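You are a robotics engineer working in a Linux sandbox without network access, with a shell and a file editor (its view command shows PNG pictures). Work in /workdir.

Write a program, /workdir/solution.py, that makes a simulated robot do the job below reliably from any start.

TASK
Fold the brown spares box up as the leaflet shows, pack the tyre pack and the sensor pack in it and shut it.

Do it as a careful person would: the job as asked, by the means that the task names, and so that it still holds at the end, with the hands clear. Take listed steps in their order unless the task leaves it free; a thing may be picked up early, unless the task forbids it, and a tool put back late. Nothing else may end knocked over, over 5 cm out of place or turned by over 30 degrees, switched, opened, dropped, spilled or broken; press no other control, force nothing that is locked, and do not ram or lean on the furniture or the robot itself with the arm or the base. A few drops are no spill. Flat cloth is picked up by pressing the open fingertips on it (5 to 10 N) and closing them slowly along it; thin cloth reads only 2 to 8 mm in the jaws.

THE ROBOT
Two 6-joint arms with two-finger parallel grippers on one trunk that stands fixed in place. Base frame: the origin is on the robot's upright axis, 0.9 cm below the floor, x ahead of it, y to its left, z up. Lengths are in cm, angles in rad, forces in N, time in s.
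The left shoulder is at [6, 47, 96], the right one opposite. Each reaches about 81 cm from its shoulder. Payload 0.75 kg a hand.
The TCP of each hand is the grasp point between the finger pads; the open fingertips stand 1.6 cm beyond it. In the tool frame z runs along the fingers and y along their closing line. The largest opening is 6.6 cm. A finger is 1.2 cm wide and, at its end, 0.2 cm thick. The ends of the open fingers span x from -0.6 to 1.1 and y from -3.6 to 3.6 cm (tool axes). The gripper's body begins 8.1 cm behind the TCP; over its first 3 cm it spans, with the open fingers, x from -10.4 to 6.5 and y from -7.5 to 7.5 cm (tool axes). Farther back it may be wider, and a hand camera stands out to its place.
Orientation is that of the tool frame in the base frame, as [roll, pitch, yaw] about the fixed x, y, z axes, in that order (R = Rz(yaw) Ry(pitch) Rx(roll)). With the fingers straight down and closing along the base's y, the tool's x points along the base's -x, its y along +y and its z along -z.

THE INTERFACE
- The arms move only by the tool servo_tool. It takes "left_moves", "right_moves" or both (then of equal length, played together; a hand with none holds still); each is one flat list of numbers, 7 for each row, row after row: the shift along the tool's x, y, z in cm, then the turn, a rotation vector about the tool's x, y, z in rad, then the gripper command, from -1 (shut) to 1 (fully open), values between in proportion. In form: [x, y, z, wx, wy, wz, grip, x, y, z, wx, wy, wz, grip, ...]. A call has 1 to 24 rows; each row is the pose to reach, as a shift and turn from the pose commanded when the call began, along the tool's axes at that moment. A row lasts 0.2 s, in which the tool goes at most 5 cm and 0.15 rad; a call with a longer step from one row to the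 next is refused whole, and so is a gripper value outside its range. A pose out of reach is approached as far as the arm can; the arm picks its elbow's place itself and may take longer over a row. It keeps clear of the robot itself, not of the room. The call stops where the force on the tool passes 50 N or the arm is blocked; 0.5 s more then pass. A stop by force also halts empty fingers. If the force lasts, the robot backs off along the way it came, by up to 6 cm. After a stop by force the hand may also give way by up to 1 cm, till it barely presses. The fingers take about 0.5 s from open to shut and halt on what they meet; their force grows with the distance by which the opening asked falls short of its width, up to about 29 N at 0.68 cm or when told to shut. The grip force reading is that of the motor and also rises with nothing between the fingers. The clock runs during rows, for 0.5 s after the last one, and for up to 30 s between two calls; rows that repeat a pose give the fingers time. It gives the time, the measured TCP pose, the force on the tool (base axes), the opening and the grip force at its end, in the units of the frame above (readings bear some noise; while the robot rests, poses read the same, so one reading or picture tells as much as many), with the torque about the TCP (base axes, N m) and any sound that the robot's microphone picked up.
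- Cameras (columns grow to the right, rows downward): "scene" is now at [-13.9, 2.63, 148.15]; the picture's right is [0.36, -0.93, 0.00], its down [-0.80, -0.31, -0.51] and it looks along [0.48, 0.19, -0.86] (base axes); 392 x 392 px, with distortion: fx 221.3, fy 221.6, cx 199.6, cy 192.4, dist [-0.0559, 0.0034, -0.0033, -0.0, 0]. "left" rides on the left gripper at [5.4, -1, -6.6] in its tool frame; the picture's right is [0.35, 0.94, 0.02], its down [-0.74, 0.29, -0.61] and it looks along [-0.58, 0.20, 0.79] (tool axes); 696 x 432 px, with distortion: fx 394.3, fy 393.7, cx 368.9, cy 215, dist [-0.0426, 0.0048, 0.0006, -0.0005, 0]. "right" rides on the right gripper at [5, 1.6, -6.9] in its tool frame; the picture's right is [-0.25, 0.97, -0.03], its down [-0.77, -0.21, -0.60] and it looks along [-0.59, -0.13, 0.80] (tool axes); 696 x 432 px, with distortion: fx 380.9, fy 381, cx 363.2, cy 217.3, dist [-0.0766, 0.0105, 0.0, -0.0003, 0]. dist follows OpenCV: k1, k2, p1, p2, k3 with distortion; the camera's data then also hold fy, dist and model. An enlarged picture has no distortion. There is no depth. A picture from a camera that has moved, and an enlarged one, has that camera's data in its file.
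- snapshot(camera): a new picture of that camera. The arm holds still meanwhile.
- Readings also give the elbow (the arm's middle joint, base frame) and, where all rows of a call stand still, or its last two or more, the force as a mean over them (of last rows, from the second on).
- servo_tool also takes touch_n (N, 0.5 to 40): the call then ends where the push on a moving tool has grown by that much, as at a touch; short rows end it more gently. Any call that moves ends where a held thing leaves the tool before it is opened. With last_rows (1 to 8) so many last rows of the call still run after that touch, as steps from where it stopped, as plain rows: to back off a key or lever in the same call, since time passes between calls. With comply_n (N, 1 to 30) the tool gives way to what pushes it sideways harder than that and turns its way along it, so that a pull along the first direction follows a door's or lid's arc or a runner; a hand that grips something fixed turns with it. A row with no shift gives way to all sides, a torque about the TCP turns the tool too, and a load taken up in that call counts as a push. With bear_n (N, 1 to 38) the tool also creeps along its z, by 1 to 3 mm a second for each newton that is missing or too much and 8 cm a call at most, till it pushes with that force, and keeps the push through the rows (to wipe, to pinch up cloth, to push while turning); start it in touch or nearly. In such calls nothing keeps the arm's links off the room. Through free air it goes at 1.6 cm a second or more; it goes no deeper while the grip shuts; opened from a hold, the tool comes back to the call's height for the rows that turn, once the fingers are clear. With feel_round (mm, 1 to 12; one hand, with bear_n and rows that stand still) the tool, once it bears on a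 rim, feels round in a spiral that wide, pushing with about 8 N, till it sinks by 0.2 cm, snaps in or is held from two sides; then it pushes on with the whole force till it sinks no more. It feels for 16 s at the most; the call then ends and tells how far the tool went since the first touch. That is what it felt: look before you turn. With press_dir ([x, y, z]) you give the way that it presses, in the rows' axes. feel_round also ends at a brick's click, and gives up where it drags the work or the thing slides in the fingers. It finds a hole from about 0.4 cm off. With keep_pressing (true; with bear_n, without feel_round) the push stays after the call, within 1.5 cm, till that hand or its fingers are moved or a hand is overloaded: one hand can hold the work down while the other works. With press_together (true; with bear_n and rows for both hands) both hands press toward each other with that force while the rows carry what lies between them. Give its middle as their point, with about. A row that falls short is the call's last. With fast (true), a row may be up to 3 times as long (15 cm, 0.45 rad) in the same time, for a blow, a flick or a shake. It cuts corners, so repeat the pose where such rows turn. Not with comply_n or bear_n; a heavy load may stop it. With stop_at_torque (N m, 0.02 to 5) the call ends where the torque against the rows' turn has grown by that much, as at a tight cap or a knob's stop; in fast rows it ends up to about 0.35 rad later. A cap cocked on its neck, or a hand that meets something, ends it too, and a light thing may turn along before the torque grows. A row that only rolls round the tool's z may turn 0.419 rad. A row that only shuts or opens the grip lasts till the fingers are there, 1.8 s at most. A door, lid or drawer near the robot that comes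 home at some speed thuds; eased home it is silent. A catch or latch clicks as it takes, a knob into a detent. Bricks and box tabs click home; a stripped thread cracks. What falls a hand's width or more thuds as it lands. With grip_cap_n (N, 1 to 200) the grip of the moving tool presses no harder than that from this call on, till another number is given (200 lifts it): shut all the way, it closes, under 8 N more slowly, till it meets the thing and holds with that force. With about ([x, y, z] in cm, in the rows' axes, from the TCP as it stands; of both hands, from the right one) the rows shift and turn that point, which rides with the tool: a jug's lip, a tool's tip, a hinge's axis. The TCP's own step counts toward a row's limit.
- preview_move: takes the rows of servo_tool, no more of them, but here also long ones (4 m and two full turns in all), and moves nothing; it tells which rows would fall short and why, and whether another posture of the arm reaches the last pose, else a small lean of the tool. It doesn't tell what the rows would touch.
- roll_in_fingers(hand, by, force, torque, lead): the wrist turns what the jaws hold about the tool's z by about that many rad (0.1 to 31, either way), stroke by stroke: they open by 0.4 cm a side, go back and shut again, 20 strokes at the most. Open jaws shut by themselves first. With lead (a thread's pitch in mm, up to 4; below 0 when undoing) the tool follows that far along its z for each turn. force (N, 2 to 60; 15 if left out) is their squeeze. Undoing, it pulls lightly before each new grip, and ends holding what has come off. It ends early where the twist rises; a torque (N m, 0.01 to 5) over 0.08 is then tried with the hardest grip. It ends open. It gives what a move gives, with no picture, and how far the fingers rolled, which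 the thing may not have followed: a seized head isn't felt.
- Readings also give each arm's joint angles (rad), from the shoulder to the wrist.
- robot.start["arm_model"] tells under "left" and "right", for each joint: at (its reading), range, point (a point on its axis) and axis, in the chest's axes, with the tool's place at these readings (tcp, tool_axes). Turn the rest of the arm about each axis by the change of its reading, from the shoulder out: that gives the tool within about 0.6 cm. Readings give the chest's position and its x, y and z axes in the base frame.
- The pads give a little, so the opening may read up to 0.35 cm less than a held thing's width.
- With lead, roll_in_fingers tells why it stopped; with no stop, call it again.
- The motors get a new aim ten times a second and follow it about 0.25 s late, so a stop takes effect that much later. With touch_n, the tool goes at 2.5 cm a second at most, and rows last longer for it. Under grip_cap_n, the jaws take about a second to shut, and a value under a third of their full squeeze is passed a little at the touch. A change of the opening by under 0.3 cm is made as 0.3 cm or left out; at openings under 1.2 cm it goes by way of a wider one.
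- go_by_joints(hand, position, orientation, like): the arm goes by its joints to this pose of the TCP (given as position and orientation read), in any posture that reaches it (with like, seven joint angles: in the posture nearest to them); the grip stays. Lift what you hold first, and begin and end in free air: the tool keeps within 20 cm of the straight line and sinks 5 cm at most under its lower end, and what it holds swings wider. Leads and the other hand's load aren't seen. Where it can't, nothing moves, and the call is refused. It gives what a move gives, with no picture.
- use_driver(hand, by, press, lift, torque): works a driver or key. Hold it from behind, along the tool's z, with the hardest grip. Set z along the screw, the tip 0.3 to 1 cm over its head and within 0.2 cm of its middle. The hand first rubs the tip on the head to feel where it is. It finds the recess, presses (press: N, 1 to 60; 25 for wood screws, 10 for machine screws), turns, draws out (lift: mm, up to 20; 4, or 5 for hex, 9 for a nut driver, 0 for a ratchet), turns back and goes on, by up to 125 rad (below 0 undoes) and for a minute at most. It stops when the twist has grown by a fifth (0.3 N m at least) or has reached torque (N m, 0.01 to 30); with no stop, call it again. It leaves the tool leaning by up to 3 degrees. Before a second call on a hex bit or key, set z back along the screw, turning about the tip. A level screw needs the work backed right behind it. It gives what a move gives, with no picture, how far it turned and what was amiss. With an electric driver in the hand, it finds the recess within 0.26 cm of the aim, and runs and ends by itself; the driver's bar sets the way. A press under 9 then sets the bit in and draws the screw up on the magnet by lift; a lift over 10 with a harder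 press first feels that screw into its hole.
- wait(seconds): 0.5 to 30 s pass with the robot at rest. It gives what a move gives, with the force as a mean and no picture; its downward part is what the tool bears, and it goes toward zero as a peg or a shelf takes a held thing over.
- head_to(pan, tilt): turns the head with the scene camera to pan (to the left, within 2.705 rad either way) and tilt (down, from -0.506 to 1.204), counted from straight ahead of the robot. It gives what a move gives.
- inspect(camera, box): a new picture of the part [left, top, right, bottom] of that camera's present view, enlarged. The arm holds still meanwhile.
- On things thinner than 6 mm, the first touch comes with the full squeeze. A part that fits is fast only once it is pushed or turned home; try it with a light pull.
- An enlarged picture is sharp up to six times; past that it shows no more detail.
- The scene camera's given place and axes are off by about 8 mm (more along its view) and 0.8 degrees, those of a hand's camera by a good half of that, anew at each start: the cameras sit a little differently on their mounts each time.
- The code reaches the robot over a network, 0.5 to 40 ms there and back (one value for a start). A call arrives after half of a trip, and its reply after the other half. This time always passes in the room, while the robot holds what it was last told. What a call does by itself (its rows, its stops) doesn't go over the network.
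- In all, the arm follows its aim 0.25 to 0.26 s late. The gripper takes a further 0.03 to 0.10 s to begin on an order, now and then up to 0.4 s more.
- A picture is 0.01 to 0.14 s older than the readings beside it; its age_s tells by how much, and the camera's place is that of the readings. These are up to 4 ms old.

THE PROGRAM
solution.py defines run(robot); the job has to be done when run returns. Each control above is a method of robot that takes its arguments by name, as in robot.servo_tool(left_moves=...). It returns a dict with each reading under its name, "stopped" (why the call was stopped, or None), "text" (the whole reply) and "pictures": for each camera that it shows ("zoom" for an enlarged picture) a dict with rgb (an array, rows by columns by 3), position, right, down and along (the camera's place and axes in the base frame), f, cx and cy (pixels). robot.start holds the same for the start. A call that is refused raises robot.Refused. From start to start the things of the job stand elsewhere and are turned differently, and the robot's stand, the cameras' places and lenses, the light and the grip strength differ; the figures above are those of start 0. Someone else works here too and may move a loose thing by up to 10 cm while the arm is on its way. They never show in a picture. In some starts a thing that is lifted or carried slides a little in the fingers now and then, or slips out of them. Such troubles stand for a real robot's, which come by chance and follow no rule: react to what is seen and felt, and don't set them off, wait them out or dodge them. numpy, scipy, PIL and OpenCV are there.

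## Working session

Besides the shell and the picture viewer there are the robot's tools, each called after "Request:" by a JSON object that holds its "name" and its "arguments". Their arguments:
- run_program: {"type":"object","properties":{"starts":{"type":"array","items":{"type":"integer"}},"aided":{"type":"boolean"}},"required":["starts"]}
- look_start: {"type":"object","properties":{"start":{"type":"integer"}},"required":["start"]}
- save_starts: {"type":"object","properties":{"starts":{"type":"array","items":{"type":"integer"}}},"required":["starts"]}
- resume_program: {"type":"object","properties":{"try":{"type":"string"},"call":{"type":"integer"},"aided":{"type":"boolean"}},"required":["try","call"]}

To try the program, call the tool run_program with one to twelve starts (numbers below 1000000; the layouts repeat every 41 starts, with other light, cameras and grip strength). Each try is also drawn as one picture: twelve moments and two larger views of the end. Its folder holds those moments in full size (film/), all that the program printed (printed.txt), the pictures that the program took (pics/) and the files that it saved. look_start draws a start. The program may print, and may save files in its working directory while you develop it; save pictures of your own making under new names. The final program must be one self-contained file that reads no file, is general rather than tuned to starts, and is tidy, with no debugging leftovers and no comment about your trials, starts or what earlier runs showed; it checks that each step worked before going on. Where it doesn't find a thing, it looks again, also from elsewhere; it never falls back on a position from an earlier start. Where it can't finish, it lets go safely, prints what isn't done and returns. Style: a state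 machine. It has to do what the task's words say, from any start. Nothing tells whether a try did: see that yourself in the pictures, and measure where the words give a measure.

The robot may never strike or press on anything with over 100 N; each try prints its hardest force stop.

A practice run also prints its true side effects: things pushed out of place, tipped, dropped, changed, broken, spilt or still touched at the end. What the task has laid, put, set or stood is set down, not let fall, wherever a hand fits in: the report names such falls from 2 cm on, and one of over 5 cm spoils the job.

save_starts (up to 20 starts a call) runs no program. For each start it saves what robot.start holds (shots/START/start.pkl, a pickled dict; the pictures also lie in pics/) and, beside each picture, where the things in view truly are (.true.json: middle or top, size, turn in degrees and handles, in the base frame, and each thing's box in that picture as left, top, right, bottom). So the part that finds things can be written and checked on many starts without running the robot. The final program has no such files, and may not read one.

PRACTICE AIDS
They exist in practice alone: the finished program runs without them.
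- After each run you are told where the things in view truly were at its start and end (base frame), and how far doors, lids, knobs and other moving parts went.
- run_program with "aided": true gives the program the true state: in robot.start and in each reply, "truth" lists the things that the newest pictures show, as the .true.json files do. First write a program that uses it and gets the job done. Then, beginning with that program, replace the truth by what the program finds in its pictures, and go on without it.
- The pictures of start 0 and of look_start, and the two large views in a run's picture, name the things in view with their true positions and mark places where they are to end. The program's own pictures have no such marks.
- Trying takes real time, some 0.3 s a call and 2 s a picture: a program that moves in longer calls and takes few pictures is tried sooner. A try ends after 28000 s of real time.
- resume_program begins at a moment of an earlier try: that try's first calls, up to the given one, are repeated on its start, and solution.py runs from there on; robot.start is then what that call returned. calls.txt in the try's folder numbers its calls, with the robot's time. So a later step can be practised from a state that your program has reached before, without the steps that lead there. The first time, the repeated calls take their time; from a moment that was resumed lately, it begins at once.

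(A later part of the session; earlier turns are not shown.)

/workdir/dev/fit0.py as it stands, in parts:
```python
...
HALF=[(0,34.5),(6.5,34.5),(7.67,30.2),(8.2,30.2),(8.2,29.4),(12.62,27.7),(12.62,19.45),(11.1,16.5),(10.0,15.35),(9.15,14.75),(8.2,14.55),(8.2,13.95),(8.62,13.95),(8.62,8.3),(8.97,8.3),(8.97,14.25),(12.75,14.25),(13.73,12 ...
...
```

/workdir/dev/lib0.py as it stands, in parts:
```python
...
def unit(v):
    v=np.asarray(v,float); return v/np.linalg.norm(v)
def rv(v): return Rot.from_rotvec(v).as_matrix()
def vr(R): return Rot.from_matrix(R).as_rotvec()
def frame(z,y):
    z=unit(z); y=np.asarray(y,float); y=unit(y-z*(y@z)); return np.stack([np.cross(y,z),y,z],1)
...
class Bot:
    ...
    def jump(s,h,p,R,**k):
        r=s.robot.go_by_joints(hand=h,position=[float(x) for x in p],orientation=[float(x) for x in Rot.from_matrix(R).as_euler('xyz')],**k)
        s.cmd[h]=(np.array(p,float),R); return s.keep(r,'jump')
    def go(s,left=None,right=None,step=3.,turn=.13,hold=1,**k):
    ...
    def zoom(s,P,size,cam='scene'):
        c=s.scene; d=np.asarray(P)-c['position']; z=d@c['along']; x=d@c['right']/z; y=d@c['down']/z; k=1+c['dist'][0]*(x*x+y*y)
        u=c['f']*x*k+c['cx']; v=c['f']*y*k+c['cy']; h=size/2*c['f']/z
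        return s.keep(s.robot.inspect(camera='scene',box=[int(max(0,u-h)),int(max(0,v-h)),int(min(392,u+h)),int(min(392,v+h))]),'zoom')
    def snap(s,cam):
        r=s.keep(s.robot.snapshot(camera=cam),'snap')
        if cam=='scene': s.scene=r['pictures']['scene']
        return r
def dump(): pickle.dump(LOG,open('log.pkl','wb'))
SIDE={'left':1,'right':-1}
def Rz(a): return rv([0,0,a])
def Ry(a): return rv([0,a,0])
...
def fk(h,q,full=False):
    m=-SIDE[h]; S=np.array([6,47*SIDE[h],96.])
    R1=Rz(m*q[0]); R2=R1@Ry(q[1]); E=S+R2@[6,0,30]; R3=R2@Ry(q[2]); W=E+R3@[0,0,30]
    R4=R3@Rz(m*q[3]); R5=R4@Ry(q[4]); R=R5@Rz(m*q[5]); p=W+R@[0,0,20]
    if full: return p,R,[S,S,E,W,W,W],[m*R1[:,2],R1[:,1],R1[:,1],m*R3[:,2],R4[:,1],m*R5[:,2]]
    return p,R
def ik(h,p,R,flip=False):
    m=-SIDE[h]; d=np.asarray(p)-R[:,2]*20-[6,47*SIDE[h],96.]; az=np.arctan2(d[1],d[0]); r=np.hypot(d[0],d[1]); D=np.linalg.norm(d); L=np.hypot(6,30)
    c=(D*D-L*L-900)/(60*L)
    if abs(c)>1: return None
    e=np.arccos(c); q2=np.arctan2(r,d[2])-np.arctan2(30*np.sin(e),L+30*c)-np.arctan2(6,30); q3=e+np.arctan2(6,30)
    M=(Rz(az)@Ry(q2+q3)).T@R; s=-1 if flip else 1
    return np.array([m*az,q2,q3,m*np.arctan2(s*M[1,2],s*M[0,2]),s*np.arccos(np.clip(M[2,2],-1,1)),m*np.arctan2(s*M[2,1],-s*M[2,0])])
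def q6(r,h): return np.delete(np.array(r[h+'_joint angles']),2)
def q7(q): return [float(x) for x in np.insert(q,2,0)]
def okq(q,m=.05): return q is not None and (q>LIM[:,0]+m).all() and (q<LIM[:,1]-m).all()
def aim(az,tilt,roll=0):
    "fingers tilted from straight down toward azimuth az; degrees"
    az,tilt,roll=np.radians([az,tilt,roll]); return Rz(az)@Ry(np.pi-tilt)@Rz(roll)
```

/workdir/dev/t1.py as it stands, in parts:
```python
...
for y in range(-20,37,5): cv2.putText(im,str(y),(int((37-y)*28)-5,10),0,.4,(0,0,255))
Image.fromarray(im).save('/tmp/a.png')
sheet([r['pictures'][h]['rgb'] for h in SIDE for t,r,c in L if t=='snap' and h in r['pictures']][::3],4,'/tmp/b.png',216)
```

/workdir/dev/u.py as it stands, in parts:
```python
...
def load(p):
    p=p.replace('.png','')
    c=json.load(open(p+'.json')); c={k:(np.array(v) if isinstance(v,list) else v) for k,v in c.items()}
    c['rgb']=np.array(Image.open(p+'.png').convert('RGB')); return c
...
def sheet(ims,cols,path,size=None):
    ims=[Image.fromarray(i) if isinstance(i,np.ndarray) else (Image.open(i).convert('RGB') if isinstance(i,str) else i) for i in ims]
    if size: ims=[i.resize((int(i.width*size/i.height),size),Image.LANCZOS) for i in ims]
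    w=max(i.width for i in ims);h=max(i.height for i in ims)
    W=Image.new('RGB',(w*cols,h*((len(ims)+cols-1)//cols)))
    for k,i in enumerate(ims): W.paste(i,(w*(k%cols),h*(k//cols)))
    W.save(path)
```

```bash
cd /workdir/dev; cat > t2.py <<'E'
from lib0 import *
from scipy.optimize import least_squares
import sys
C=pickle.load(open(sys.argv[1]+'/cal.pkl','rb'))
def grav(h,q):
    p,R,pt,ax=fk(h,q,True); S,E,W=pt[0],pt[2],pt[3]
    ms=[(1,(S+E)/2,.8),(2,E+(W-E)*.35,.35),(3,E+(W-E)*.8,.45),(4,W+R[:,2]*4,.2),(5,W+R@[-1.5,0,9],.6)]
    return np.array([sum(ax[j]@np.cross(c-pt[j],[0,0,-m*9.81])/100 for k,c,m in ms if k>=j) for j in range(6)])
for h in SIDE:
  D=[c for c in C if c[0]==h and c[6]>110 and c[8][:3].max()<.2]
  for name,mask in (('off+cam',[1]*12+[0]*18),('off+cam+grav',[1]*18+[0]*12),('+sign',[1]*24+[0]*6),('+base',[1]*18+[0]*6+[1]*6)):
    mask=np.array(mask)
    def res(x):
        x=x*mask; o=[]
        for _,q,pt,Rt,dt,Dd,n,e,sd in D:
            g=grav(h,q); p0,R0=fk(h,q); p,R=fk(h,q+np.radians(x[:6]+x[12:18]*g+x[18:24]*np.tanh(g/.05)))
            Bm=rv(np.radians(x[27:30])); p=Bm@(p-[40,0,75])+[40,0,75]+x[24:27]; R=Bm@R
            tip=p+R@([0,0,1.6]+x[6:9]); R=R@rv(np.radians(x[9:12]))
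            o+=[*(tip-(p0+R0[:,2]*1.6)-dt),*(np.degrees(vr(R@R0.T@Dd.T))*.4)]
        return np.r_[o,x*.02]
    o=least_squares(res,np.zeros(30)); r=o.fun[:-30].reshape(-1,6)
    print(h,name,len(D),'rms',r.std(0)/[1,1,1,.4,.4,.4]); print('    ',*[o.x[i:i+6] for i in range(0,30,6) if mask[i]])
E
python3 t2.py ../runs/004_start18
```

```text
left off+cam 20 rms [0.06 0.06 0.09 0.16 0.14 0.08]
     [ 1.09  0.41 -0.47 -3.42  0.47  2.06] [ 0.02 -0.45 -0.04  0.    0.25 -2.06]
left off+cam+grav 20 rms [0.06 0.07 0.08 0.14 0.15 0.08]
     [ 1.12  0.79 -1.   -3.47  0.42  2.08] [ 0.03 -0.45 -0.04 -0.01  0.27 -2.08] [-0.   -0.06  0.15  0.01  0.68  0.82]
left +sign 20 rms [0.06 0.07 0.08 0.14 0.14 0.08]
     [ 1.12  0.4  -0.45 -3.48  0.41  2.09] [ 0.03 -0.45 -0.04 -0.    0.27 -2.09] [ 0.   -0.06  0.12  0.18 -0.05  0.02] [ 0.    0.4  -0.45 -0.04  0.14  0.06]
left +base 20 rms [0.04 0.05 0.04 0.11 0.12 0.08]
     [ 0.61  0.51 -0.29 -3.1   0.37  1.93] [ 0.03 -0.42 -0.01 -0.03  0.37 -1.93] [ 0.   -0.03  0.11  0.63  0.21  0.51] [-0.03 -0.45  0.26  0.03 -0.44 -0.32]
right off+cam 18 rms [0.04 0.06 0.05 0.17 0.11 0.11]
     [-0.68  0.26 -0.57  0.98  1.3  -0.28] [ 0.14  0.12 -0.37 -0.27  0.13 -0.28]
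right off+cam+grav 18 rms [0.04 0.06 0.04 0.18 0.1  0.07]
     [-0.68  0.58 -0.58  0.98  1.35 -0.32] [ 0.15  0.12 -0.39 -0.27  0.11 -0.32] [-0.   -0.03 -0.01 -0.14 -0.27  3.82]
right +sign 18 rms [0.03 0.06 0.04 0.18 0.1  0.08]
     [-0.68  0.28 -0.31  0.98  1.38 -0.33] [ 0.14  0.12 -0.38 -0.27  0.11 -0.33] [ 0.   -0.03 -0.   -0.35  0.12  1.46] [ 0.    0.28 -0.31  0.05 -0.09  0.21]
right +base 18 rms [0.02 0.04 0.03 0.04 0.05 0.06]
     [-0.26  0.49 -0.27  0.89  0.82 -0.07] [ 0.16  0.15 -0.24 -0.33  0.1  -0.07] [-0.   -0.02  0.14  0.42  0.23  1.05] [ 0.53  0.12  0.62  0.37 -0.17  0.1 ]
```

```bash
cd /workdir/dev; cat > t3.py <<'E'
from lib0 import *
exec(open('t2.py').read().split('def grav')[1].split('for h in SIDE')[0].join(['def grav','']))
L=pickle.load(open('../runs/004_start18/log.pkl','rb'))
np.set_printoptions(precision=2,suppress=True,linewidth=200)
for h in SIDE:
    prev=None;A=[]
    for t,r,c in L:
        if t!='wait': continue
        q=q6(r,h); qc=ik(h,*c[h])
        if prev is not None and np.abs(qc-prev).max()>.01:
            A.append((grav(h,q),np.sign(qc-prev),np.degrees(q-qc)))
            if len(A)<6: print(h[0],A[-1][0],A[-1][1],A[-1][2],r[h+'_force'])
        prev=qc
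    G,S,D=map(np.array,zip(*A))
    for j in range(6):
        M=np.stack([G[:,j],S[:,j],np.ones(len(G))],1); x=np.linalg.lstsq(M,D[:,j],rcond=None)[0]; print(j,x,(M@x-D[:,j]).std().round(3),D[:,j].mean().round(2),D[:,j].std().round(2))
E
python3 t3.py
```

```text
l [ 0.    8.37  3.72 -0.34 -0.01  0.01] [-1.  1. -1.  1.  1. -1.] [ 0.2   0.77  0.74 -0.54 -0.03  0.42] [-13.9, 9.9, 0.5]
l [0.   6.93 3.63 0.02 0.14 0.01] [ 1. -1.  1. -1. -1.  1.] [-0.38  1.85 -0.01  0.24  0.21 -0.6 ] [8.5, -9.1, -0.8]
l [ 0.    8.03  3.75 -0.1   0.06 -0.01] [-1.  1. -1.  1.  1. -1.] [ 0.1   0.65  1.02 -0.5  -0.1   0.39] [-12.3, 11.1, -1.4]
l [ 0.    6.85  3.37 -0.06  0.14  0.02] [ 1. -1.  1.  1. -1. -1.] [-0.39  1.88 -0.05 -0.1  -0.01  0.26] [8.9, -9.1, -2.3]
l [ 0.    6.08  2.89 -0.22 -0.18 -0.04] [-1. -1.  1.  1. -1.  1.] [ 0.24  1.73 -0.13 -0.28  0.19 -0.41] [8.2, -6.6, -5.5]
0 [ 0.   -0.29 -0.05] 0.131 -0.08 0.32
1 [ 0.17 -0.63  0.05] 0.074 1.23 0.53
2 [ 0.09 -0.47  0.08] 0.12 0.38 0.5
3 [ 1.25 -0.1   0.03] 0.186 -0.06 0.29
4 [ 0.72 -0.07  0.04] 0.146 0.09 0.18
5 [ 1.96 -0.34 -0.04] 0.211 -0.05 0.4
r [0.   7.87 3.52 0.05 0.26 0.04] [ 1.  1. -1.  1. -1.  1.] [-0.09  0.63  0.73  0.12  0.62 -0.62] [-4.2, -10.8, 1.7]
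r [ 0.    7.6   3.76 -0.24  0.11  0.01] [-1. -1. -1.  1.  1.  1.] [ 0.28  2.15  0.93 -0.62  0.09 -0.34] [-0.2, 1.8, -5.9]
r [ 0.    7.34  3.52 -0.23  0.07  0.04] [-1.  1.  1. -1.  1. -1.] [ 0.35  1.91 -0.04 -0.21 -0.05  0.28] [7.7, 9.1, -2.8]
r [ 0.    7.21  3.44 -0.03  0.16  0.02] [ 1. -1.  1. -1. -1.  1.] [-0.26  1.77  0.27  0.23  0.14 -0.5 ] [2.0, 2.2, -2.9]
r [ 0.    6.9   3.36 -0.14  0.09  0.01] [-1. -1.  1.  1. -1.  1.] [ 0.23  1.99 -0.02  0.33  0.3  -1.34] [7.4, 9.6, -5.5]
0 [ 0.   -0.28 -0.  ] 0.092 0.02 0.29
1 [-0.02 -0.51  1.54] 0.321 1.56 0.6
2 [ 0.23 -0.38 -0.46] 0.17 0.3 0.43
3 [ 1.37 -0.05  0.05] 0.182 -0.02 0.26
4 [ 0.85 -0.1   0.04] 0.16 0.16 0.21
5 [-1.79 -0.33 -0.12] 0.263 -0.17 0.42
```

```bash
cd /workdir/dev; cat > t4.py <<'E'
from lib0 import *
exec(open('t2.py').read().split('def grav')[1].split('for h in SIDE')[0].join(['def grav','']))
L=pickle.load(open('../runs/004_start18/log.pkl','rb'))
np.set_printoptions(precision=3,suppress=True,linewidth=200)
print([r for t,r,c in L if t=='wait'][3]['text'][:400])
for h in SIDE:
    prev=None;A=[]
    for t,r,c in L:
        if t!='wait': continue
        q=q6(r,h); qc=ik(h,*c[h])
        if prev is not None and np.abs(qc-prev).max()>.01:
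            p,R,pt,ax=fk(h,q,True); F=np.array(r.get(h+'_mean force',r[h+'_force'])); M=np.array(r[h+'_moment'])
            tau=np.array([ax[j]@(np.cross(p-pt[j],F)/100+M) for j in range(6)])
            A.append((grav(h,q),tau,np.degrees(q-qc)))
        prev=qc
    G,S,D=map(np.array,zip(*A))
    for j in range(6):
        M=np.stack([G[:,j],S[:,j],np.ones(len(G))],1); x=np.linalg.lstsq(M,D[:,j],rcond=None)[0]; print(j,x,(M@x-D[:,j]).std().round(3),'kp',(57.3/x[1]).round(1),'fric',np.abs(S[:,j]).mean().round(2),np.abs(S[:,j]).max().round(2))
E
python3 t4.py
```

```text
t: 14.0
left_position: [44.16, 6.14, 91.9]
left_orientation: [3.058, -0.334, -1.28]
left_force: [-12.3, 11.1, -1.4]
left_mean force: [-12.22, 10.36, -1.47]
left_moment: [0.01, -0.13, 0.14]
left_width: 6.6
left_grasp_force: 0.0
left_joint angles: [0.733, 0.597, 0.0, 1.203, 0.271, 1.112, 2.489]
left_elbow: [22.21, 32.39, 117.49]
right_position: [35.23, -49.83, 104.45]
right_orientation: [3.138, -0.0
0 [ 0.     0.097 -0.087] 0.313 kp 590.8 fric 0.57 2.39
1 [-0.21   0.177  2.416] 0.477 kp 322.8 fric 0.98 2.71
2 [0.061 0.137 0.106] 0.185 kp 417.8 fric 3.2 5.56
3 [ 1.661 -0.041  0.068] 0.203 kp -1400.4 fric 0.29 0.64
4 [0.67  0.002 0.038] 0.161 kp 26972.6 fric 1.97 4.47
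5 [-1.251  2.827 -0.022] 0.233 kp 20.3 fric 0.1 0.28
0 [0.    0.197 0.024] 0.256 kp 291.3 fric 0.56 1.72
1 [-0.311  0.066  3.919] 0.519 kp 863.9 fric 1.23 3.18
2 [ 0.194  0.105 -0.38 ] 0.21 kp 545.7 fric 3.19 5.08
3 [1.659 0.202 0.057] 0.176 kp 283.1 fric 0.24 0.73
4 [0.989 0.021 0.022] 0.184 kp 2668.5 fric 2.14 4.02
5 [ 0.201  2.408 -0.121] 0.267 kp 23.8 fric 0.12 0.2
```

```bash
cd /workdir/dev; cat > t4.py <<'E'
from lib0 import *
exec(open('t2.py').read().split('def grav')[1].split('for h in SIDE')[0].join(['def grav','']))
L=pickle.load(open('../runs/004_start18/log.pkl','rb'))
np.set_printoptions(precision=3,suppress=True,linewidth=200)
A=[]
for h in SIDE:
    prev=None
    for t,r,c in L:
        if t!='wait': continue
        q=q6(r,h); qc=ik(h,*c[h])
        if prev is not None and np.abs(qc-prev).max()>.01:
            p,R,pt,ax=fk(h,q,True); F=np.array(r.get(h+'_mean force',r[h+'_force'])); M=np.array(r[h+'_moment'])
            A.append((grav(h,q),[ax[j]@np.cross(p-pt[j],F)/100 for j in range(6)],[ax[j]@np.cross(pt[3]-pt[j],F)/100 for j in range(6)],[ax[j]@M for j in range(6)],np.degrees(q-qc),np.sign(qc-prev)))
        prev=qc
G,S,W,Mm,D,SG=map(np.array,zip(*A))
for j in range(6):
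    M=np.stack([G[:,j],S[:,j],W[:,j],Mm[:,j],np.ones(len(G))],1); x=np.linalg.lstsq(M,D[:,j],rcond=None)[0]; print(j,x,(M@x-D[:,j]).std().round(3))
print(np.c_[S,W[:,:3],SG][:14])
E
python3 t4.py
```

```text
0 [ 0.    -0.008  0.888  0.795 -0.03 ] 0.11
1 [0.137 0.026 0.328 0.471 0.125] 0.081
2 [0.049 0.004 0.34  0.091 0.127] 0.131
3 [1.62  0.065 0.    0.095 0.064] 0.194
4 [0.825 0.026 0.    0.91  0.053] 0.145
5 [-0.359  0.     0.     2.589 -0.071] 0.256
[[ 2.534  0.598  3.803 -0.572  3.27   0.     0.242 -1.812  1.393 -1.     1.    -1.     1.     1.    -1.   ]
 [-0.575  0.118 -3.42  -0.133 -2.314 -0.    -0.453  2.428 -1.11   1.    -1.     1.    -1.    -1.     1.   ]
 [ 1.035  1.495  4.607 -0.161  3.18  -0.     0.244 -1.591  1.521 -1.     1.    -1.     1.     1.    -1.   ]
 [-0.838 -0.051 -3.831  0.187 -2.469 -0.    -0.164  2.33  -1.45   1.    -1.     1.     1.    -1.    -1.   ]
 [-0.96   1.758 -1.846  0.361 -1.229  0.     0.075  2.551 -1.053 -1.    -1.     1.     1.    -1.     1.   ]
 [ 0.008  2.467  2.593 -0.276  0.765  0.    -0.113  1.642  1.768  1.    -1.    -1.    -1.     1.    -1.   ]
 [-0.23   2.834  5.72  -0.129  4.627  0.    -0.321 -1.792  1.094  1.     1.    -1.    -1.     1.     1.   ]
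 [ 0.819  0.336 -2.908  0.15  -1.489 -0.     0.653  1.849 -1.394 -1.    -1.     1.     1.    -1.    -1.   ]
 [ 0.118  1.067  4.136 -0.427  2.351  0.    -0.458 -1.288  1.782  1.     1.    -1.     1.     1.     1.   ]
 [-0.374  0.26  -3.07   0.525 -1.804 -0.     0.467  2.017 -1.313 -1.    -1.     1.     1.     1.    -1.   ]
 [-0.046  0.712  3.848 -0.458  2.364  0.    -0.62  -1.64   1.496  1.     1.    -1.    -1.     1.     1.   ]
 [ 0.287  1.555 -1.14  -0.067 -1.064  0.    -0.145  2.527 -0.168  1.    -1.     1.    -1.    -1.    -1.   ]
 [ 0.776  1.241 -2.202 -0.288 -1.427 -0.    -0.111  2.472 -0.971  1.    -1.     1.    -1.    -1.     1.   ]
 [ 0.365  0.778  3.598 -0.065  2.247  0.     0.105 -1.454  1.366 -1.     1.    -1.     1.     1.     1.   ]]
```

```bash
cd /workdir
cat > dev/lib1.py <<'E'
def grav(h,q):
    p,R,pt,ax=fk(h,q,True); S,E,W=pt[0],pt[2],pt[3]
    ms=[(1,(S+E)/2,.8),(2,E+(W-E)*.35,.35),(3,E+(W-E)*.8,.45),(4,W+R[:,2]*4,.2),(5,W+R@[-1.5,0,9],.6)]
    return np.array([sum(ax[j]@np.cross(c-pt[j],[0,0,-m*9.81])/100 for k,c,m in ms if k>=j) for j in range(6)])
SAG=np.radians([0,.172,.11,1.5,.85,0]); DEAD=np.radians([.29,.62,.45,.1,.1,.33])
CAL={18:{'left':np.radians([1.09,.41,-.47,-3.42,.47,2.06]),'right':np.radians([-.68,.26,-.57,.98,1.3,-.28])}}
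TIP=np.array([.15,0,1.6])
NAMES={'right side':'RS','left side':'LS','right front ear':'RFE','left front ear':'LFE','right back ear':'RBE','left back ear':'LBE','front wall':'FW','wall top':'WT','inner wall':'IW','back wall':'BW','lid':'LID','right lid wing':'RW','left lid wing':'LW','lid flap':'FL'}
class Bot2(Bot):
    "poses are true fingertip poses in the box frame (z=0 table)"
    def __init__(s,robot,start=18):
        Bot.__init__(s,robot); s.off=CAL[start]; s.T={}; s.see(robot.start); s.scene=robot.start['pictures'].get('scene')
        s.at={}; s.qd={}; s.sg={h:np.zeros(6) for h in SIDE}; s.bias={h:np.zeros(6) for h in SIDE}; s.rebox()
    def see(s,r):
        for t in r.get('truth',[]): s.T[t['name']]=t
        s.last=[t['name'] for t in r.get('truth',[])]
    def rebox(s):
        t=s.T['brown spares box']; s.B=np.array([*t['centre'][:2],s.B[2] if hasattr(s,'B') else t['centre'][2]-.12]); s.Y=Rz(np.radians(t['yaw']))
        if 'brown spares box back wall' in s.T:
            a=s.T['brown spares box back wall']['axis']
    def keep(s,r,tag=''):
        s.see(r); return Bot.keep(s,r,tag)
    def angles(s,tag=''):
        t=s.T['brown spares box']
        print(tag,'t%.0f'%s.r['t'],' '.join('%s=%.0f'%(v,s.T['brown spares box '+k]['now']) for k,v in NAMES.items() if 'brown spares box '+k in s.last and abs(s.T['brown spares box '+k]['now'])>.4),'| box',s.Y.T@(t['centre']-s.B),round(t['yaw']-np.degrees(vr(s.Y)[2]),1),t['tilt'])
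    def true(s,h):
        p,R=fk(h,q6(s.r,h)+s.off[h]); return s.Y.T@(p+R@TIP-s.B),s.Y.T@R
    def want(s,h,p,R):
        R=s.Y@R; q=ik(h,s.Y@np.asarray(p,float)+s.B-R@TIP,R)
        if q is None: raise Exception(f'unreachable {h} {p}')
        q=q-s.off[h]
        if not okq(q,0): raise Exception(f'limit {h} {p} {q}')
        return q
    def command(s,h,q):
        if h in s.qd:
            d=q-s.qd[h]; s.sg[h]=np.clip(s.sg[h]+d/np.radians(.08),-1,1)
        s.qd[h]=q; return fk(h,q-SAG*grav(h,q)+DEAD*s.sg[h]+s.bias[h])
    def fly(s,h,p,R):
        q=s.want(h,p,R); s.qd[h]=q6(s.r,h); s.jump(h,*s.command(h,q),like=q7(q)); s.at[h]=(s.Y@np.asarray(p,float)+s.B,s.Y@R)
    def mv(s,left=None,right=None,step=2.,turn=.11,hold=1,**k):
        W={h:([w] if isinstance(w,tuple) else w) for h,w in (('left',left),('right',right)) if w is not None}
        cur={h:(s.Y.T@(s.at[h][0]-s.B),s.Y.T@s.at[h][1],s.grip[h]) for h in W}; rows={h:[] for h in W}
        for i in range(max(len(w) for w in W.values())):
            nx={}
            for h,w in W.items():
                t=w[min(i,len(w)-1)]; t=tuple(t)+(None,)*(3-len(t)); t=[cur[h][j] if t[j] is None else t[j] for j in range(3)]; nx[h]=(np.array(t[0],float),t[1],t[2])
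            m=max(1,*[int(np.ceil(max(np.linalg.norm(nx[h][0]-cur[h][0])/step,np.linalg.norm(vr(cur[h][1].T@nx[h][1]))/turn)-1e-6)) for h in W])
            for h in W:
                d=vr(cur[h][1].T@nx[h][1])
                for j in range(1,m+1):
                    a=j/m; rows[h].append((*s.command(h,s.want(h,cur[h][0]*(1-a)+nx[h][0]*a,cur[h][1]@rv(d*a))),cur[h][2]*(1-a)+nx[h][2]*a))
                cur[h]=nx[h]
        for h in W: s.at[h]=(s.Y@cur[h][0]+s.B,s.Y@cur[h][1])
        r=s.go(**rows,step=4.8,turn=.145,hold=hold,**k)
        x=[l for l in r['text'].split('\n') if not l.startswith(('t:','left_','right_','chest','head','left joints','right joints','truth'))]
        if x: print('  MSG',x)
        return r
    def settle(s,h):
        e=s.qd[h]-q6(s.r,h); big=np.abs(e)>np.radians(.08); s.sg[h]=np.where(big,np.sign(e),s.sg[h]); 
        same=big&(np.sign(e)==np.sign(ik(h,*s.cmd[h])+SAG*grav(h,s.qd[h])-s.qd[h]-s.bias[h])); s.bias[h]=s.bias[h]+np.where(big,e,0)*0
        s.go(**{h:s.command(h,s.qd[h])},hold=2)
    def show(s,h,tag=''):
        p,R=s.true(h); pc=s.Y.T@(s.at[h][0]-s.B)
        print(tag,h[0],'p',p,'err',p-pc,'dq',np.degrees(q6(s.r,h)-s.qd[h]).round(1),'F',(s.Y.T@s.r[h+'_force']).round(0),'w',s.r[h+'_width'])
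    def z(s,p=(0,0,2),size=36): return s.zoom(s.Y@np.asarray(p,float)+s.B,size)
def tool(du,dv,roll_to):
    "fingers down, leaning so the tip leads toward (du,dv) degrees; tool y along roll_to azimuth"
    z=unit([np.tan(np.radians(du)),np.tan(np.radians(dv)),-1]); a=np.radians(roll_to); return frame(z,[np.cos(a),np.sin(a),0])
def tool2(yaz,lean_y,lean_x):
    "closing line toward azimuth yaz; tip leads along the closing line by lean_y, and along tool +x by lean_x"
    R=Rz(np.radians(yaz-90))@Ry(np.pi); return R@rv([-np.radians(lean_y),0,0])@Ry(np.radians(lean_x))
def fin(p,R,side,w=6.6):
    "tip-centre position that puts the inner edge of finger `side` at p"
    return np.asarray(p,float)-R[:,1]*side*w/2
E
cat > dev/e3.py <<'E'
def run(robot):
    b=Bot2(robot)
    RL=aim(-65,30)
    b.fly('left',[1,5,8],RL); b.show('left')
    b.mv(left=([1,5,1.5],None,-1),hold=3); b.show('left')
    for z in (.8,.3,0,-.5,-1,-1.5):
        b.mv(left=([1,5,z],)); b.show('left',z)
    R=tool2(180,-15,25); print(R)
    b.fly('right',fin([-15,-2,8],R,1),R); b.show('right')
    for z in (2,.5,0,-.4):
        b.mv(right=(fin([-15,-2,z],R,1),)); b.show('right',z)
    b.z(); b.snap('right')
    b.mv(right=(fin([-12.9,-2,-.3],R,1),),step=.5); b.show('right'); b.angles()
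    b.z(); b.snap('right')
    for u,z in ((-12.9,.5),(-12.7,1.5),(-11.5,2.5),(-10,3.2),(-8.8,3.5)):
        b.mv(right=(fin([u,-2,z],R,1),),step=.4); b.show('right'); b.angles()
    b.z()
    b.mv(right=(fin([-15,-2,3.5],R,1),),step=1); b.show('right'); b.angles()
    b.keep(robot.wait(seconds=5)); b.angles()
    b.z(); b.angles()
    dump()
E
cat dev/lib0.py dev/lib1.py dev/e3.py > solution.py; cat > dev/v.py <<'E'
#!/usr/bin/env python3
# v.py [run] [cols] [size] [filter]: contact sheet of a run's pictures
import sys,glob; sys.path.insert(0,'/workdir/dev')
from u import *
a=sys.argv[1:]+[None]*5
run=sorted(glob.glob('/workdir/runs/*'))[-1] if a[0] in (None,'-') else glob.glob(f'/workdir/runs/{a[0]}*')[0]
f=[x for x in sorted(glob.glob(run+'/pics/*.png')) if '/000_' not in x and (not a[3] or a[3]=='-' or any(k in x.split('/')[-1] for k in a[3].split(',')))]
if a[4]: f=eval('f['+a[4]+']')
S=int(a[2] or 392); ims=[]
for x in f:
    im=Image.open(x).convert('RGB')
    if im.width>im.height*1.2: im=im.crop((130,0,130+470,432))
    im=np.array(im.resize((S,S),Image.LANCZOS)); cv2.putText(im,x.split('/')[-1][:5],(3,14),0,.5,(255,255,0)); ims.append(im)
sheet(ims,int(a[1] or 4),'/tmp/a.png'); print(run,len(f))
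E
chmod +x dev/v.py
```

```text
(no output)
```

Request:
{"name": "run_program", "arguments": {"starts": [18], "aided": true}}

```text
start 18: the program crashed; ended at 21 s after 21 calls; force stops 0; side effects: spares box is still touched; picture: runs/005_start18/film.png
truly, at the start (base frame, cm): brown spares box middle [39.9, 3.4, 74.7], turned 6.0 degrees; tyre pack middle [34.4, -36.0, 75.5], turned -93.0 degrees; brown spares box inside top [39.8, 3.5, 74.9], turned 6.0 degrees; sensor pack middle [40.4, -24.4, 75.4], turned 104.0 degrees; brown spares box back wall middle [38.7, 14.6, 74.7], turned to -0.0 degrees (shut 90.0, open 0.0); brown spares box left side middle [28.6, 2.2, 74.7], turned to 0.0 degrees (shut 90.0, open 0.0); brown spares box left back ear middle [27.5, 13.4, 74.7], turned to 0.0 degrees (shut 90.0, open 0.0); brown spares box right side middle [51.1, 4.5, 74.7], turned to -0.0 degrees (shut 90.0, open 0.0); brown spares box front wall middle [41.0, -7.9, 74.7], turned to -0.0 degrees (shut 90.0, open 0.0); brown spares box left front ear middle [29.8, -9.0, 74.7], turned to -0.0 degrees (shut 90.0, open 0.0); brown spares box right back ear middle [49.9, 15.7, 74.7], turned to 0.0 degrees (shut 90.0, open 0.0); brown spares box lid middle [37.6, 25.4, 74.7], turned to 0.0 degrees (shut 90.0, open 0.0); brown spares box left lid wing middle [27.4, 24.7, 74.7], turned to 0.0 degrees (shut 90.0, open 0.0); brown spares box wall top middle [41.3, -10.9, 74.7], turned to -0.0 degrees (shut 90.0, open 0.0); brown spares box inner wall middle [41.6, -13.8, 74.7], turned to -0.0 degrees (shut 90.0, open 0.0); brown spares box right front ear middle [52.2, -6.7, 74.7], turned to -0.0 degrees (shut 90.0, open 0.0)
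truly, at the end (base frame, cm): brown spares box middle [40.8, 2.4, 74.7], turned 6.0 degrees; brown spares box inside top [40.8, 2.6, 74.9], turned 6.0 degrees; sensor pack middle [40.4, -24.4, 75.4], turned 104.0 degrees; brown spares box back wall middle [39.6, 13.7, 74.7], turned to 0.0 degrees (shut 90.0, open 0.0); brown spares box left side middle [29.5, 1.3, 74.7], turned to 0.0 degrees (shut 90.0, open 0.0); brown spares box right back ear middle [50.9, 14.7, 74.7], turned to 0.0 degrees (shut 90.0, open 0.0); brown spares box right side middle [52.0, 3.5, 74.7], turned to 0.0 degrees (shut 90.0, open 0.0); brown spares box left back ear middle [28.4, 12.5, 74.7], turned to 0.0 degrees (shut 90.0, open 0.0); brown spares box left front ear middle [30.7, -9.9, 74.7], turned to 0.0 degrees (shut 90.0, open 0.0); brown spares box front wall middle [41.9, -8.9, 74.7], turned to 0.1 degrees (shut 90.0, open 0.0); brown spares box lid middle [38.5, 24.4, 74.7], turned to -0.0 degrees (shut 90.0, open 0.0); brown spares box wall top middle [42.2, -11.8, 74.7], turned to 0.0 degrees (shut 90.0, open 0.0); brown spares box right lid wing middle [48.7, 25.8, 74.7], turned to 0.0 degrees (shut 90.0, open 0.0); brown spares box left lid wing middle [28.3, 23.7, 74.7], turned to 0.0 degrees (shut 90.0, open 0.0); brown spares box right front ear middle [53.1, -7.7, 74.7], turned to 0.0 degrees (shut 90.0, open 0.0); brown spares box inner wall middle [42.5, -14.8, 74.7], turned to -0.0 degrees (shut 90.0, open 0.0)
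truly, parts that move: brown spares box back wall turns from 90 (shut) to 0 (open) degrees: -0 at the start, -0 to -0 on the way, 0 at the end; brown spares box left side turns from 90 (shut) to 0 (open) degrees: 0 at the start, 0 to 0 on the way, 0 at the end; brown spares box left back ear turns from 90 (shut) to 0 (open) degrees: 0 at the start, 0 to 0 on the way, 0 at the end; brown spares box right side turns from 90 (shut) to 0 (open) degrees: -0 at the start, -0 to -0 on the way, 0 at the end; brown spares box front wall turns from 90 (shut) to 0 (open) degrees: -0 at the start, -0 to 0.1 on the way, 0.1 at the end; brown spares box left front ear turns from 90 (shut) to 0 (open) degrees: -0 at the start, -0 to -0 on the way, 0 at the end; brown spares box right back ear turns from 90 (shut) to 0 (open) degrees: 0 at the start, 0 to 0 on the way, 0 at the end; brown spares box lid turns from 90 (shut) to 0 (open) degrees: 0 at the start, -0.1 to 0 on the way, -0 at the end
  20.] w 0.0
-1 l p [1.59 4.37 0.56] err [ 0.59 -0.63  1.56] dq [-0.2 -1.4 -0.6 -0.   0.6 -0.2] F [-13.  15.  25.] w 0.0
-1.5 l p [1.71 4.19 0.58] err [ 0.71 -0.81  2.08] dq [-0.2 -2.  -0.6  0.5  0.5 -0.6] F [-13.  15.  28.] w 0.0
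[[-0.11 -0.97  0.23]
 [-0.91  0.   -0.42]
 [ 0.41 -0.26 -0.88]]
 r p [-12.18  -1.78   9.07] err [-0.37  0.22  0.22] dq [ 0.5 -0.4  0.3 -0.  -0.1  0.1] F [ -8. -21.   0.] w 6.6
2 r p [-12.07  -1.87   3.09] err [-0.26  0.13  0.24] dq [ 0.4 -0.2 -0.  -0.1  0.3 -0.3] F [-4. -8.  3.] w 6.6
0.5 r p [-12.04  -1.83   1.62] err [-0.23  0.17  0.26] dq [ 0.4 -0.3  0.1 -0.1  0.1 -0. ] F [-3. -9.  2.] w 6.6
0 r p [-12.06  -1.87   1.23] err [-0.25  0.13  0.37] dq [ 0.4 -0.4  0.1 -0.2  0.4 -0. ] F [ -7. -19.   4.] w 6.6
  MSG ["right hand out of reach, approached as far as the arm can: row 1 (row 1: the arm would meet the robot's body; short by 0.4 cm and 0.0 rad)"]
-0.4 r p [-12.06  -1.87   1.23] err [-0.25  0.13  0.77] dq [ 0.4 -0.8  0.1 -0.2  0.7 -0.2] F [ -8. -19.   3.] w 6.6
 r p [-10.5   -1.85   1.36] err [-0.78  0.15  0.8 ] dq [ 0.8 -0.7  0.1  0.   1.4  0.4] F [-17. -28.   6.] w 6.6
 t17  | box [ 0.69 -1.08  0.12] -0.0 0
 r p [-9.58 -2.21  1.77] err [ 0.13 -0.21  0.41] dq [-0.2 -0.4  0.1 -0.2  0.6 -0.5] F [ 4. 10. -5.] w 6.6
 t18  | box [ 0.69 -1.08  0.12] -0.0 0
 r p [-9.39 -1.99  2.82] err [0.12 0.01 0.47] dq [ 0.  -0.1 -0.6 -0.4  0.7 -0.4] F [ 3.  9. -5.] w 6.6
 t20  | box [ 0.79 -1.09  0.12] -0.0 0
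 r p [-8.39 -1.9   4.24] err [-0.07  0.1   0.89] dq [ 0.2 -0.6 -0.4 -0.2  0.9 -0.4] F [-11. -22.   3.] w 6.6
 t21  | box [ 0.79 -1.09  0.12] -0.0 0
Traceback (most recent call last):
  File "solution.py", line 178, in run
    b.mv(right=(fin([u,-2,z],R,1),),step=.4); b.show('right'); b.angles()
    ~~~~^^^^^^^^^^^^^^^^^^^^^^^^^^^^^^^^^^^^
  File "solution.py", line 139, in mv
    a=j/m; rows[h].append((*s.command(h,s.want(h,cur[h][0]*(1-a)+nx[h][0]*a,cur[h][1]@rv(d*a))),cur[h][2]*(1-a)+nx[h][2]*a))
                                        ~~~~~~^^^^^^^^^^^^^^^^^^^^^^^^^^^^^^^^^^^^^^^^^^^^^^^^
  File "solution.py", line 120, in want
    if not okq(q,0): raise Exception(f'limit {h} {p} {q}')
                     ^^^^^^^^^^^^^^^^^^^^^^^^^^^^^^^^^^^^^
Exception: limit right [-7.11 -2.    3.91] [ 1.23  1.23  0.44 -0.43  1.74 -0.42]
```

```bash
cd /workdir; dev/v.py - 3 450; cat $(ls -d runs/* | tail -1)/printed.txt
```

```text
/workdir/runs/005_start18 4
 l p [1.02 4.99 7.87] err [ 0.02 -0.01 -0.13] dq [ 0.   0.2 -0.   0.  -0.1 -0.1] F [  7. -10.  -3.] w 6.6
 l p [0.99 5.1  1.38] err [-0.01  0.1  -0.12] dq [ 0.   0.1  0.  -0.9  0.   0.9] F [-2.  0.  5.] w 0.0
0.8 l p [1.12 5.12 0.77] err [ 0.12  0.12 -0.03] dq [-0.1  0.   0.1 -0.4 -0.2  0.3] F [-4.  3.  5.] w 0.0
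0.3 l p [1.21 4.98 0.62] err [ 0.21 -0.02  0.32] dq [-0.1 -0.3 -0.2 -1.8  0.3  1.8] F [-8.  7. 10.] w 0.0
0 l p [1.27 4.83 0.61] err [ 0.27 -0.17  0.61] dq [-0.1 -0.6 -0.3 -1.3  0.4  1. ] F [-6.  7. 10.] w 0.0
-0.5 l p [1.38 4.62 0.6 ] err [ 0.38 -0.38  1.1 ] dq [-0.1 -1.1 -0.3 -0.7  0.4  0.7] F [-11.  12.  20.] w 0.0
-1 l p [1.59 4.37 0.56] err [ 0.59 -0.63  1.56] dq [-0.2 -1.4 -0.6 -0.   0.6 -0.2] F [-13.  15.  25.] w 0.0
-1.5 l p [1.71 4.19 0.58] err [ 0.71 -0.81  2.08] dq [-0.2 -2.  -0.6  0.5  0.5 -0.6] F [-13.  15.  28.] w 0.0
[[-0.11 -0.97  0.23]
 [-0.91  0.   -0.42]
 [ 0.41 -0.26 -0.88]]
 r p [-12.18  -1.78   9.07] err [-0.37  0.22  0.22] dq [ 0.5 -0.4  0.3 -0.  -0.1  0.1] F [ -8. -21.   0.] w 6.6
2 r p [-12.07  -1.87   3.09] err [-0.26  0.13  0.24] dq [ 0.4 -0.2 -0.  -0.1  0.3 -0.3] F [-4. -8.  3.] w 6.6
0.5 r p [-12.04  -1.83   1.62] err [-0.23  0.17  0.26] dq [ 0.4 -0.3  0.1 -0.1  0.1 -0. ] F [-3. -9.  2.] w 6.6
0 r p [-12.06  -1.87   1.23] err [-0.25  0.13  0.37] dq [ 0.4 -0.4  0.1 -0.2  0.4 -0. ] F [ -7. -19.   4.] w 6.6
  MSG ["right hand out of reach, approached as far as the arm can: row 1 (row 1: the arm would meet the robot's body; short by 0.4 cm and 0.0 rad)"]
-0.4 r p [-12.06  -1.87   1.23] err [-0.25  0.13  0.77] dq [ 0.4 -0.8  0.1 -0.2  0.7 -0.2] F [ -8. -19.   3.] w 6.6
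 r p [-10.5   -1.85   1.36] err [-0.78  0.15  0.8 ] dq [ 0.8 -0.7  0.1  0.   1.4  0.4] F [-17. -28.   6.] w 6.6
 t17  | box [ 0.69 -1.08  0.12] -0.0 0
 r p [-9.58 -2.21  1.77] err [ 0.13 -0.21  0.41] dq [-0.2 -0.4  0.1 -0.2  0.6 -0.5] F [ 4. 10. -5.] w 6.6
 t18  | box [ 0.69 -1.08  0.12] -0.0 0
 r p [-9.39 -1.99  2.82] err [0.12 0.01 0.47] dq [ 0.  -0.1 -0.6 -0.4  0.7 -0.4] F [ 3.  9. -5.] w 6.6
 t20  | box [ 0.79 -1.09  0.12] -0.0 0
 r p [-8.39 -1.9   4.24] err [-0.07  0.1   0.89] dq [ 0.2 -0.6 -0.4 -0.2  0.9 -0.4] F [-11. -22.   3.] w 6.6
 t21  | box [ 0.79 -1.09  0.12] -0.0 0
Traceback (most recent call last):
  File "solution.py", line 178, in run
    b.mv(right=(fin([u,-2,z],R,1),),step=.4); b.show('right'); b.angles()
    ~~~~^^^^^^^^^^^^^^^^^^^^^^^^^^^^^^^^^^^^
  File "solution.py", line 139, in mv
    a=j/m; rows[h].append((*s.command(h,s.want(h,cur[h][0]*(1-a)+nx[h][0]*a,cur[h][1]@rv(d*a))),cur[h][2]*(1-a)+nx[h][2]*a))
                                        ~~~~~~^^^^^^^^^^^^^^^^^^^^^^^^^^^^^^^^^^^^^^^^^^^^^^^^
  File "solution.py", line 120, in want
    if not okq(q,0): raise Exception(f'limit {h} {p} {q}')
                     ^^^^^^^^^^^^^^^^^^^^^^^^^^^^^^^^^^^^^
Exception: limit right [-7.11 -2.    3.91] [ 1.23  1.23  0.44 -0.43  1.74 -0.42]
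```

View /tmp/a.png

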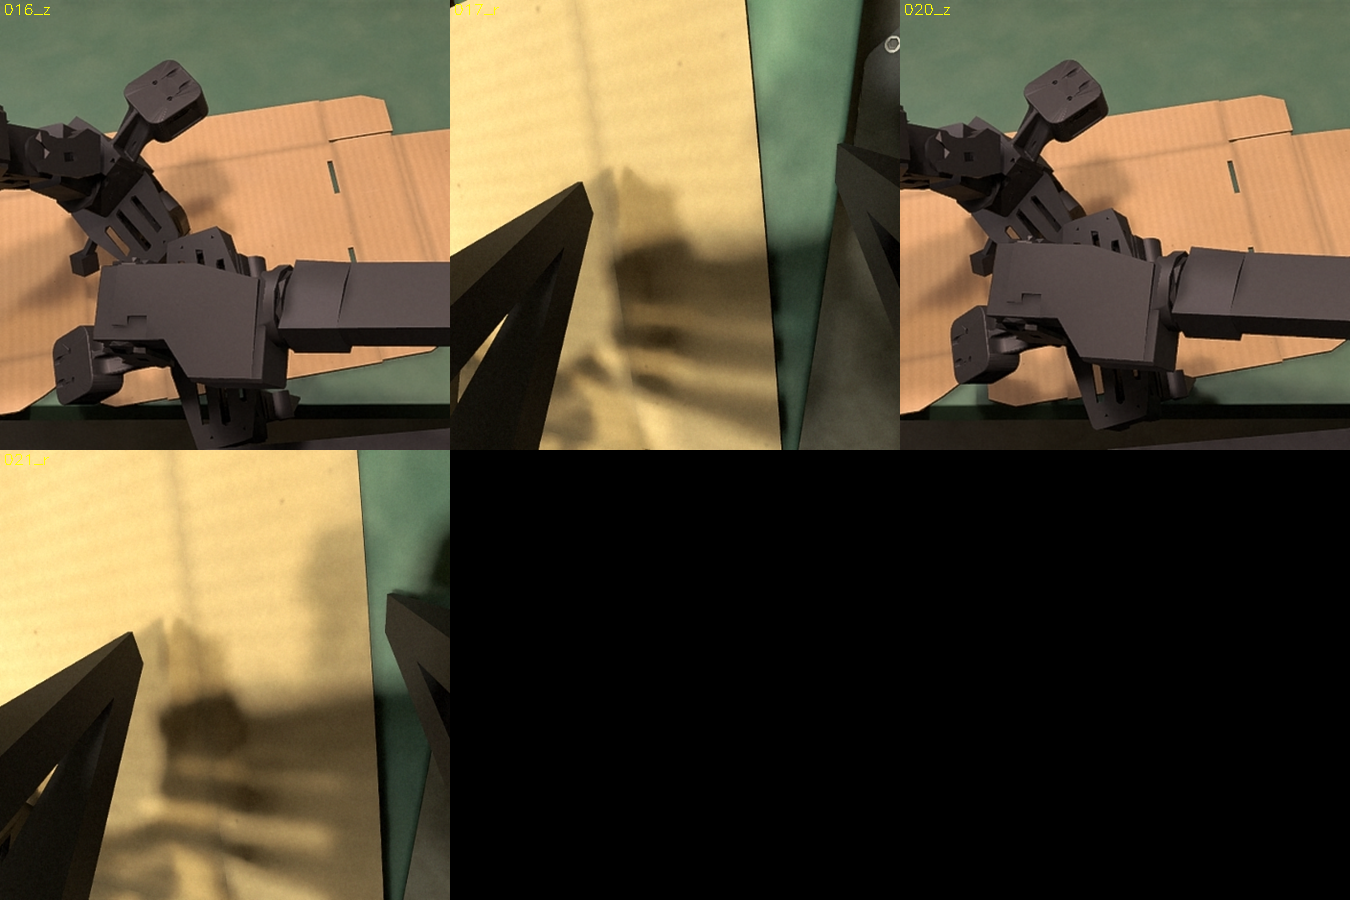

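```bash
cd /workdir; python3 - <<'E'
s=open('dev/lib1.py').read()
s=s.replace("""        s.qd[h]=q; return fk(h,q-SAG*grav(h,q)+DEAD*s.sg[h]+s.bias[h])""","""        s.qd[h]=q; p,R,pt,ax=fk(h,q,True); tau=np.array([ax[j]@np.cross(p+R@TIP-pt[j],s.F[h])/100 for j in range(6)])
        return fk(h,q-SAG*grav(h,q)+DEAD*s.sg[h]+s.bias[h]+SOFT*tau)
    def push(s,h,F,hold=2):
        "feed forward a force (box frame)"
        q=s.qd[h]; s.F[h]=s.Y@np.asarray(F,float); p,R,pt,ax=fk(h,q,True); tau=np.array([ax[j]@np.cross(p+R@TIP-pt[j],s.F[h])/100 for j in range(6)])
        s.sg[h]=np.clip(s.sg[h]*0+tau/np.array([.3,1,.7,.1,.1,.1]),-1,1)
        s.go(**{h:s.command(h,q)},step=.6,hold=hold)""")
s=s.replace("s.at={};","s.F={h:np.zeros(3) for h in SIDE}; s.at={};")
s=s.replace("CAL={","SOFT=np.radians([.85,.25,.27,1.5,.85,2.5])\nCAL={")
s+='''
def hand(az,tilt,bank=0,flip=False):
    "tip leads toward az by tilt (about the closing line), then toward the left of az by bank"
    R=Rz(np.radians(az))@rv([np.radians(bank),0,0])@Ry(np.pi-np.radians(tilt)); return R@Rz(np.pi) if flip else R
def low(R): return .45*abs(R[2,0])+.2*abs(R[2,1])
OUT=open('out.txt','w')
import builtins
def print(*a): builtins.print(*a,file=OUT,flush=True)
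'''
open('dev/lib1.py','w').write(s)
E
cat > dev/e3.py <<'E'
def run(robot):
  try:
    b=Bot2(robot)
    RL=hand(-75,40)
    b.fly('left',[2,6,8],RL)
    b.mv(left=([2,6,2],None,-1),hold=1)
    b.mv(left=([2,6,.3+low(RL)],),step=.7); b.show('left')
    b.push('left',[0,0,-8]); b.show('left'); b.angles()
    R=hand(90,30,-12)
    b.fly('right',fin([-15,-2,8],R,1),R); b.show('right')
    b.mv(right=(fin([-15,-2,low(R)-.1],R,1),),step=1); b.show('right')
    b.mv(right=(fin([-13.2,-2,low(R)-.1],R,1),),step=.5); b.show('right'); b.angles()
    b.z(); b.snap('right')
    for u,z in ((-13,1),(-12.5,2),(-11.5,2.8),(-10,3.5),(-8.8,3.8)):
        b.mv(right=(fin([u,-2,z],R,1),),step=.4); b.show('right'); b.angles()
    b.z(); b.snap('right')
    b.mv(right=(fin([-15,-2,3.5],R,1),),step=1); b.show('right'); b.angles()
    b.keep(robot.wait(seconds=5)); b.angles()
    b.z(); b.angles()
  finally: dump()
E
cat dev/lib0.py dev/lib1.py dev/e3.py > solution.py
cat > dev/o <<'E'
#!/bin/bash
cat $(ls -d /workdir/runs/* | tail -1)/out.txt
E
chmod +x dev/o
```

```text
(no output)
```

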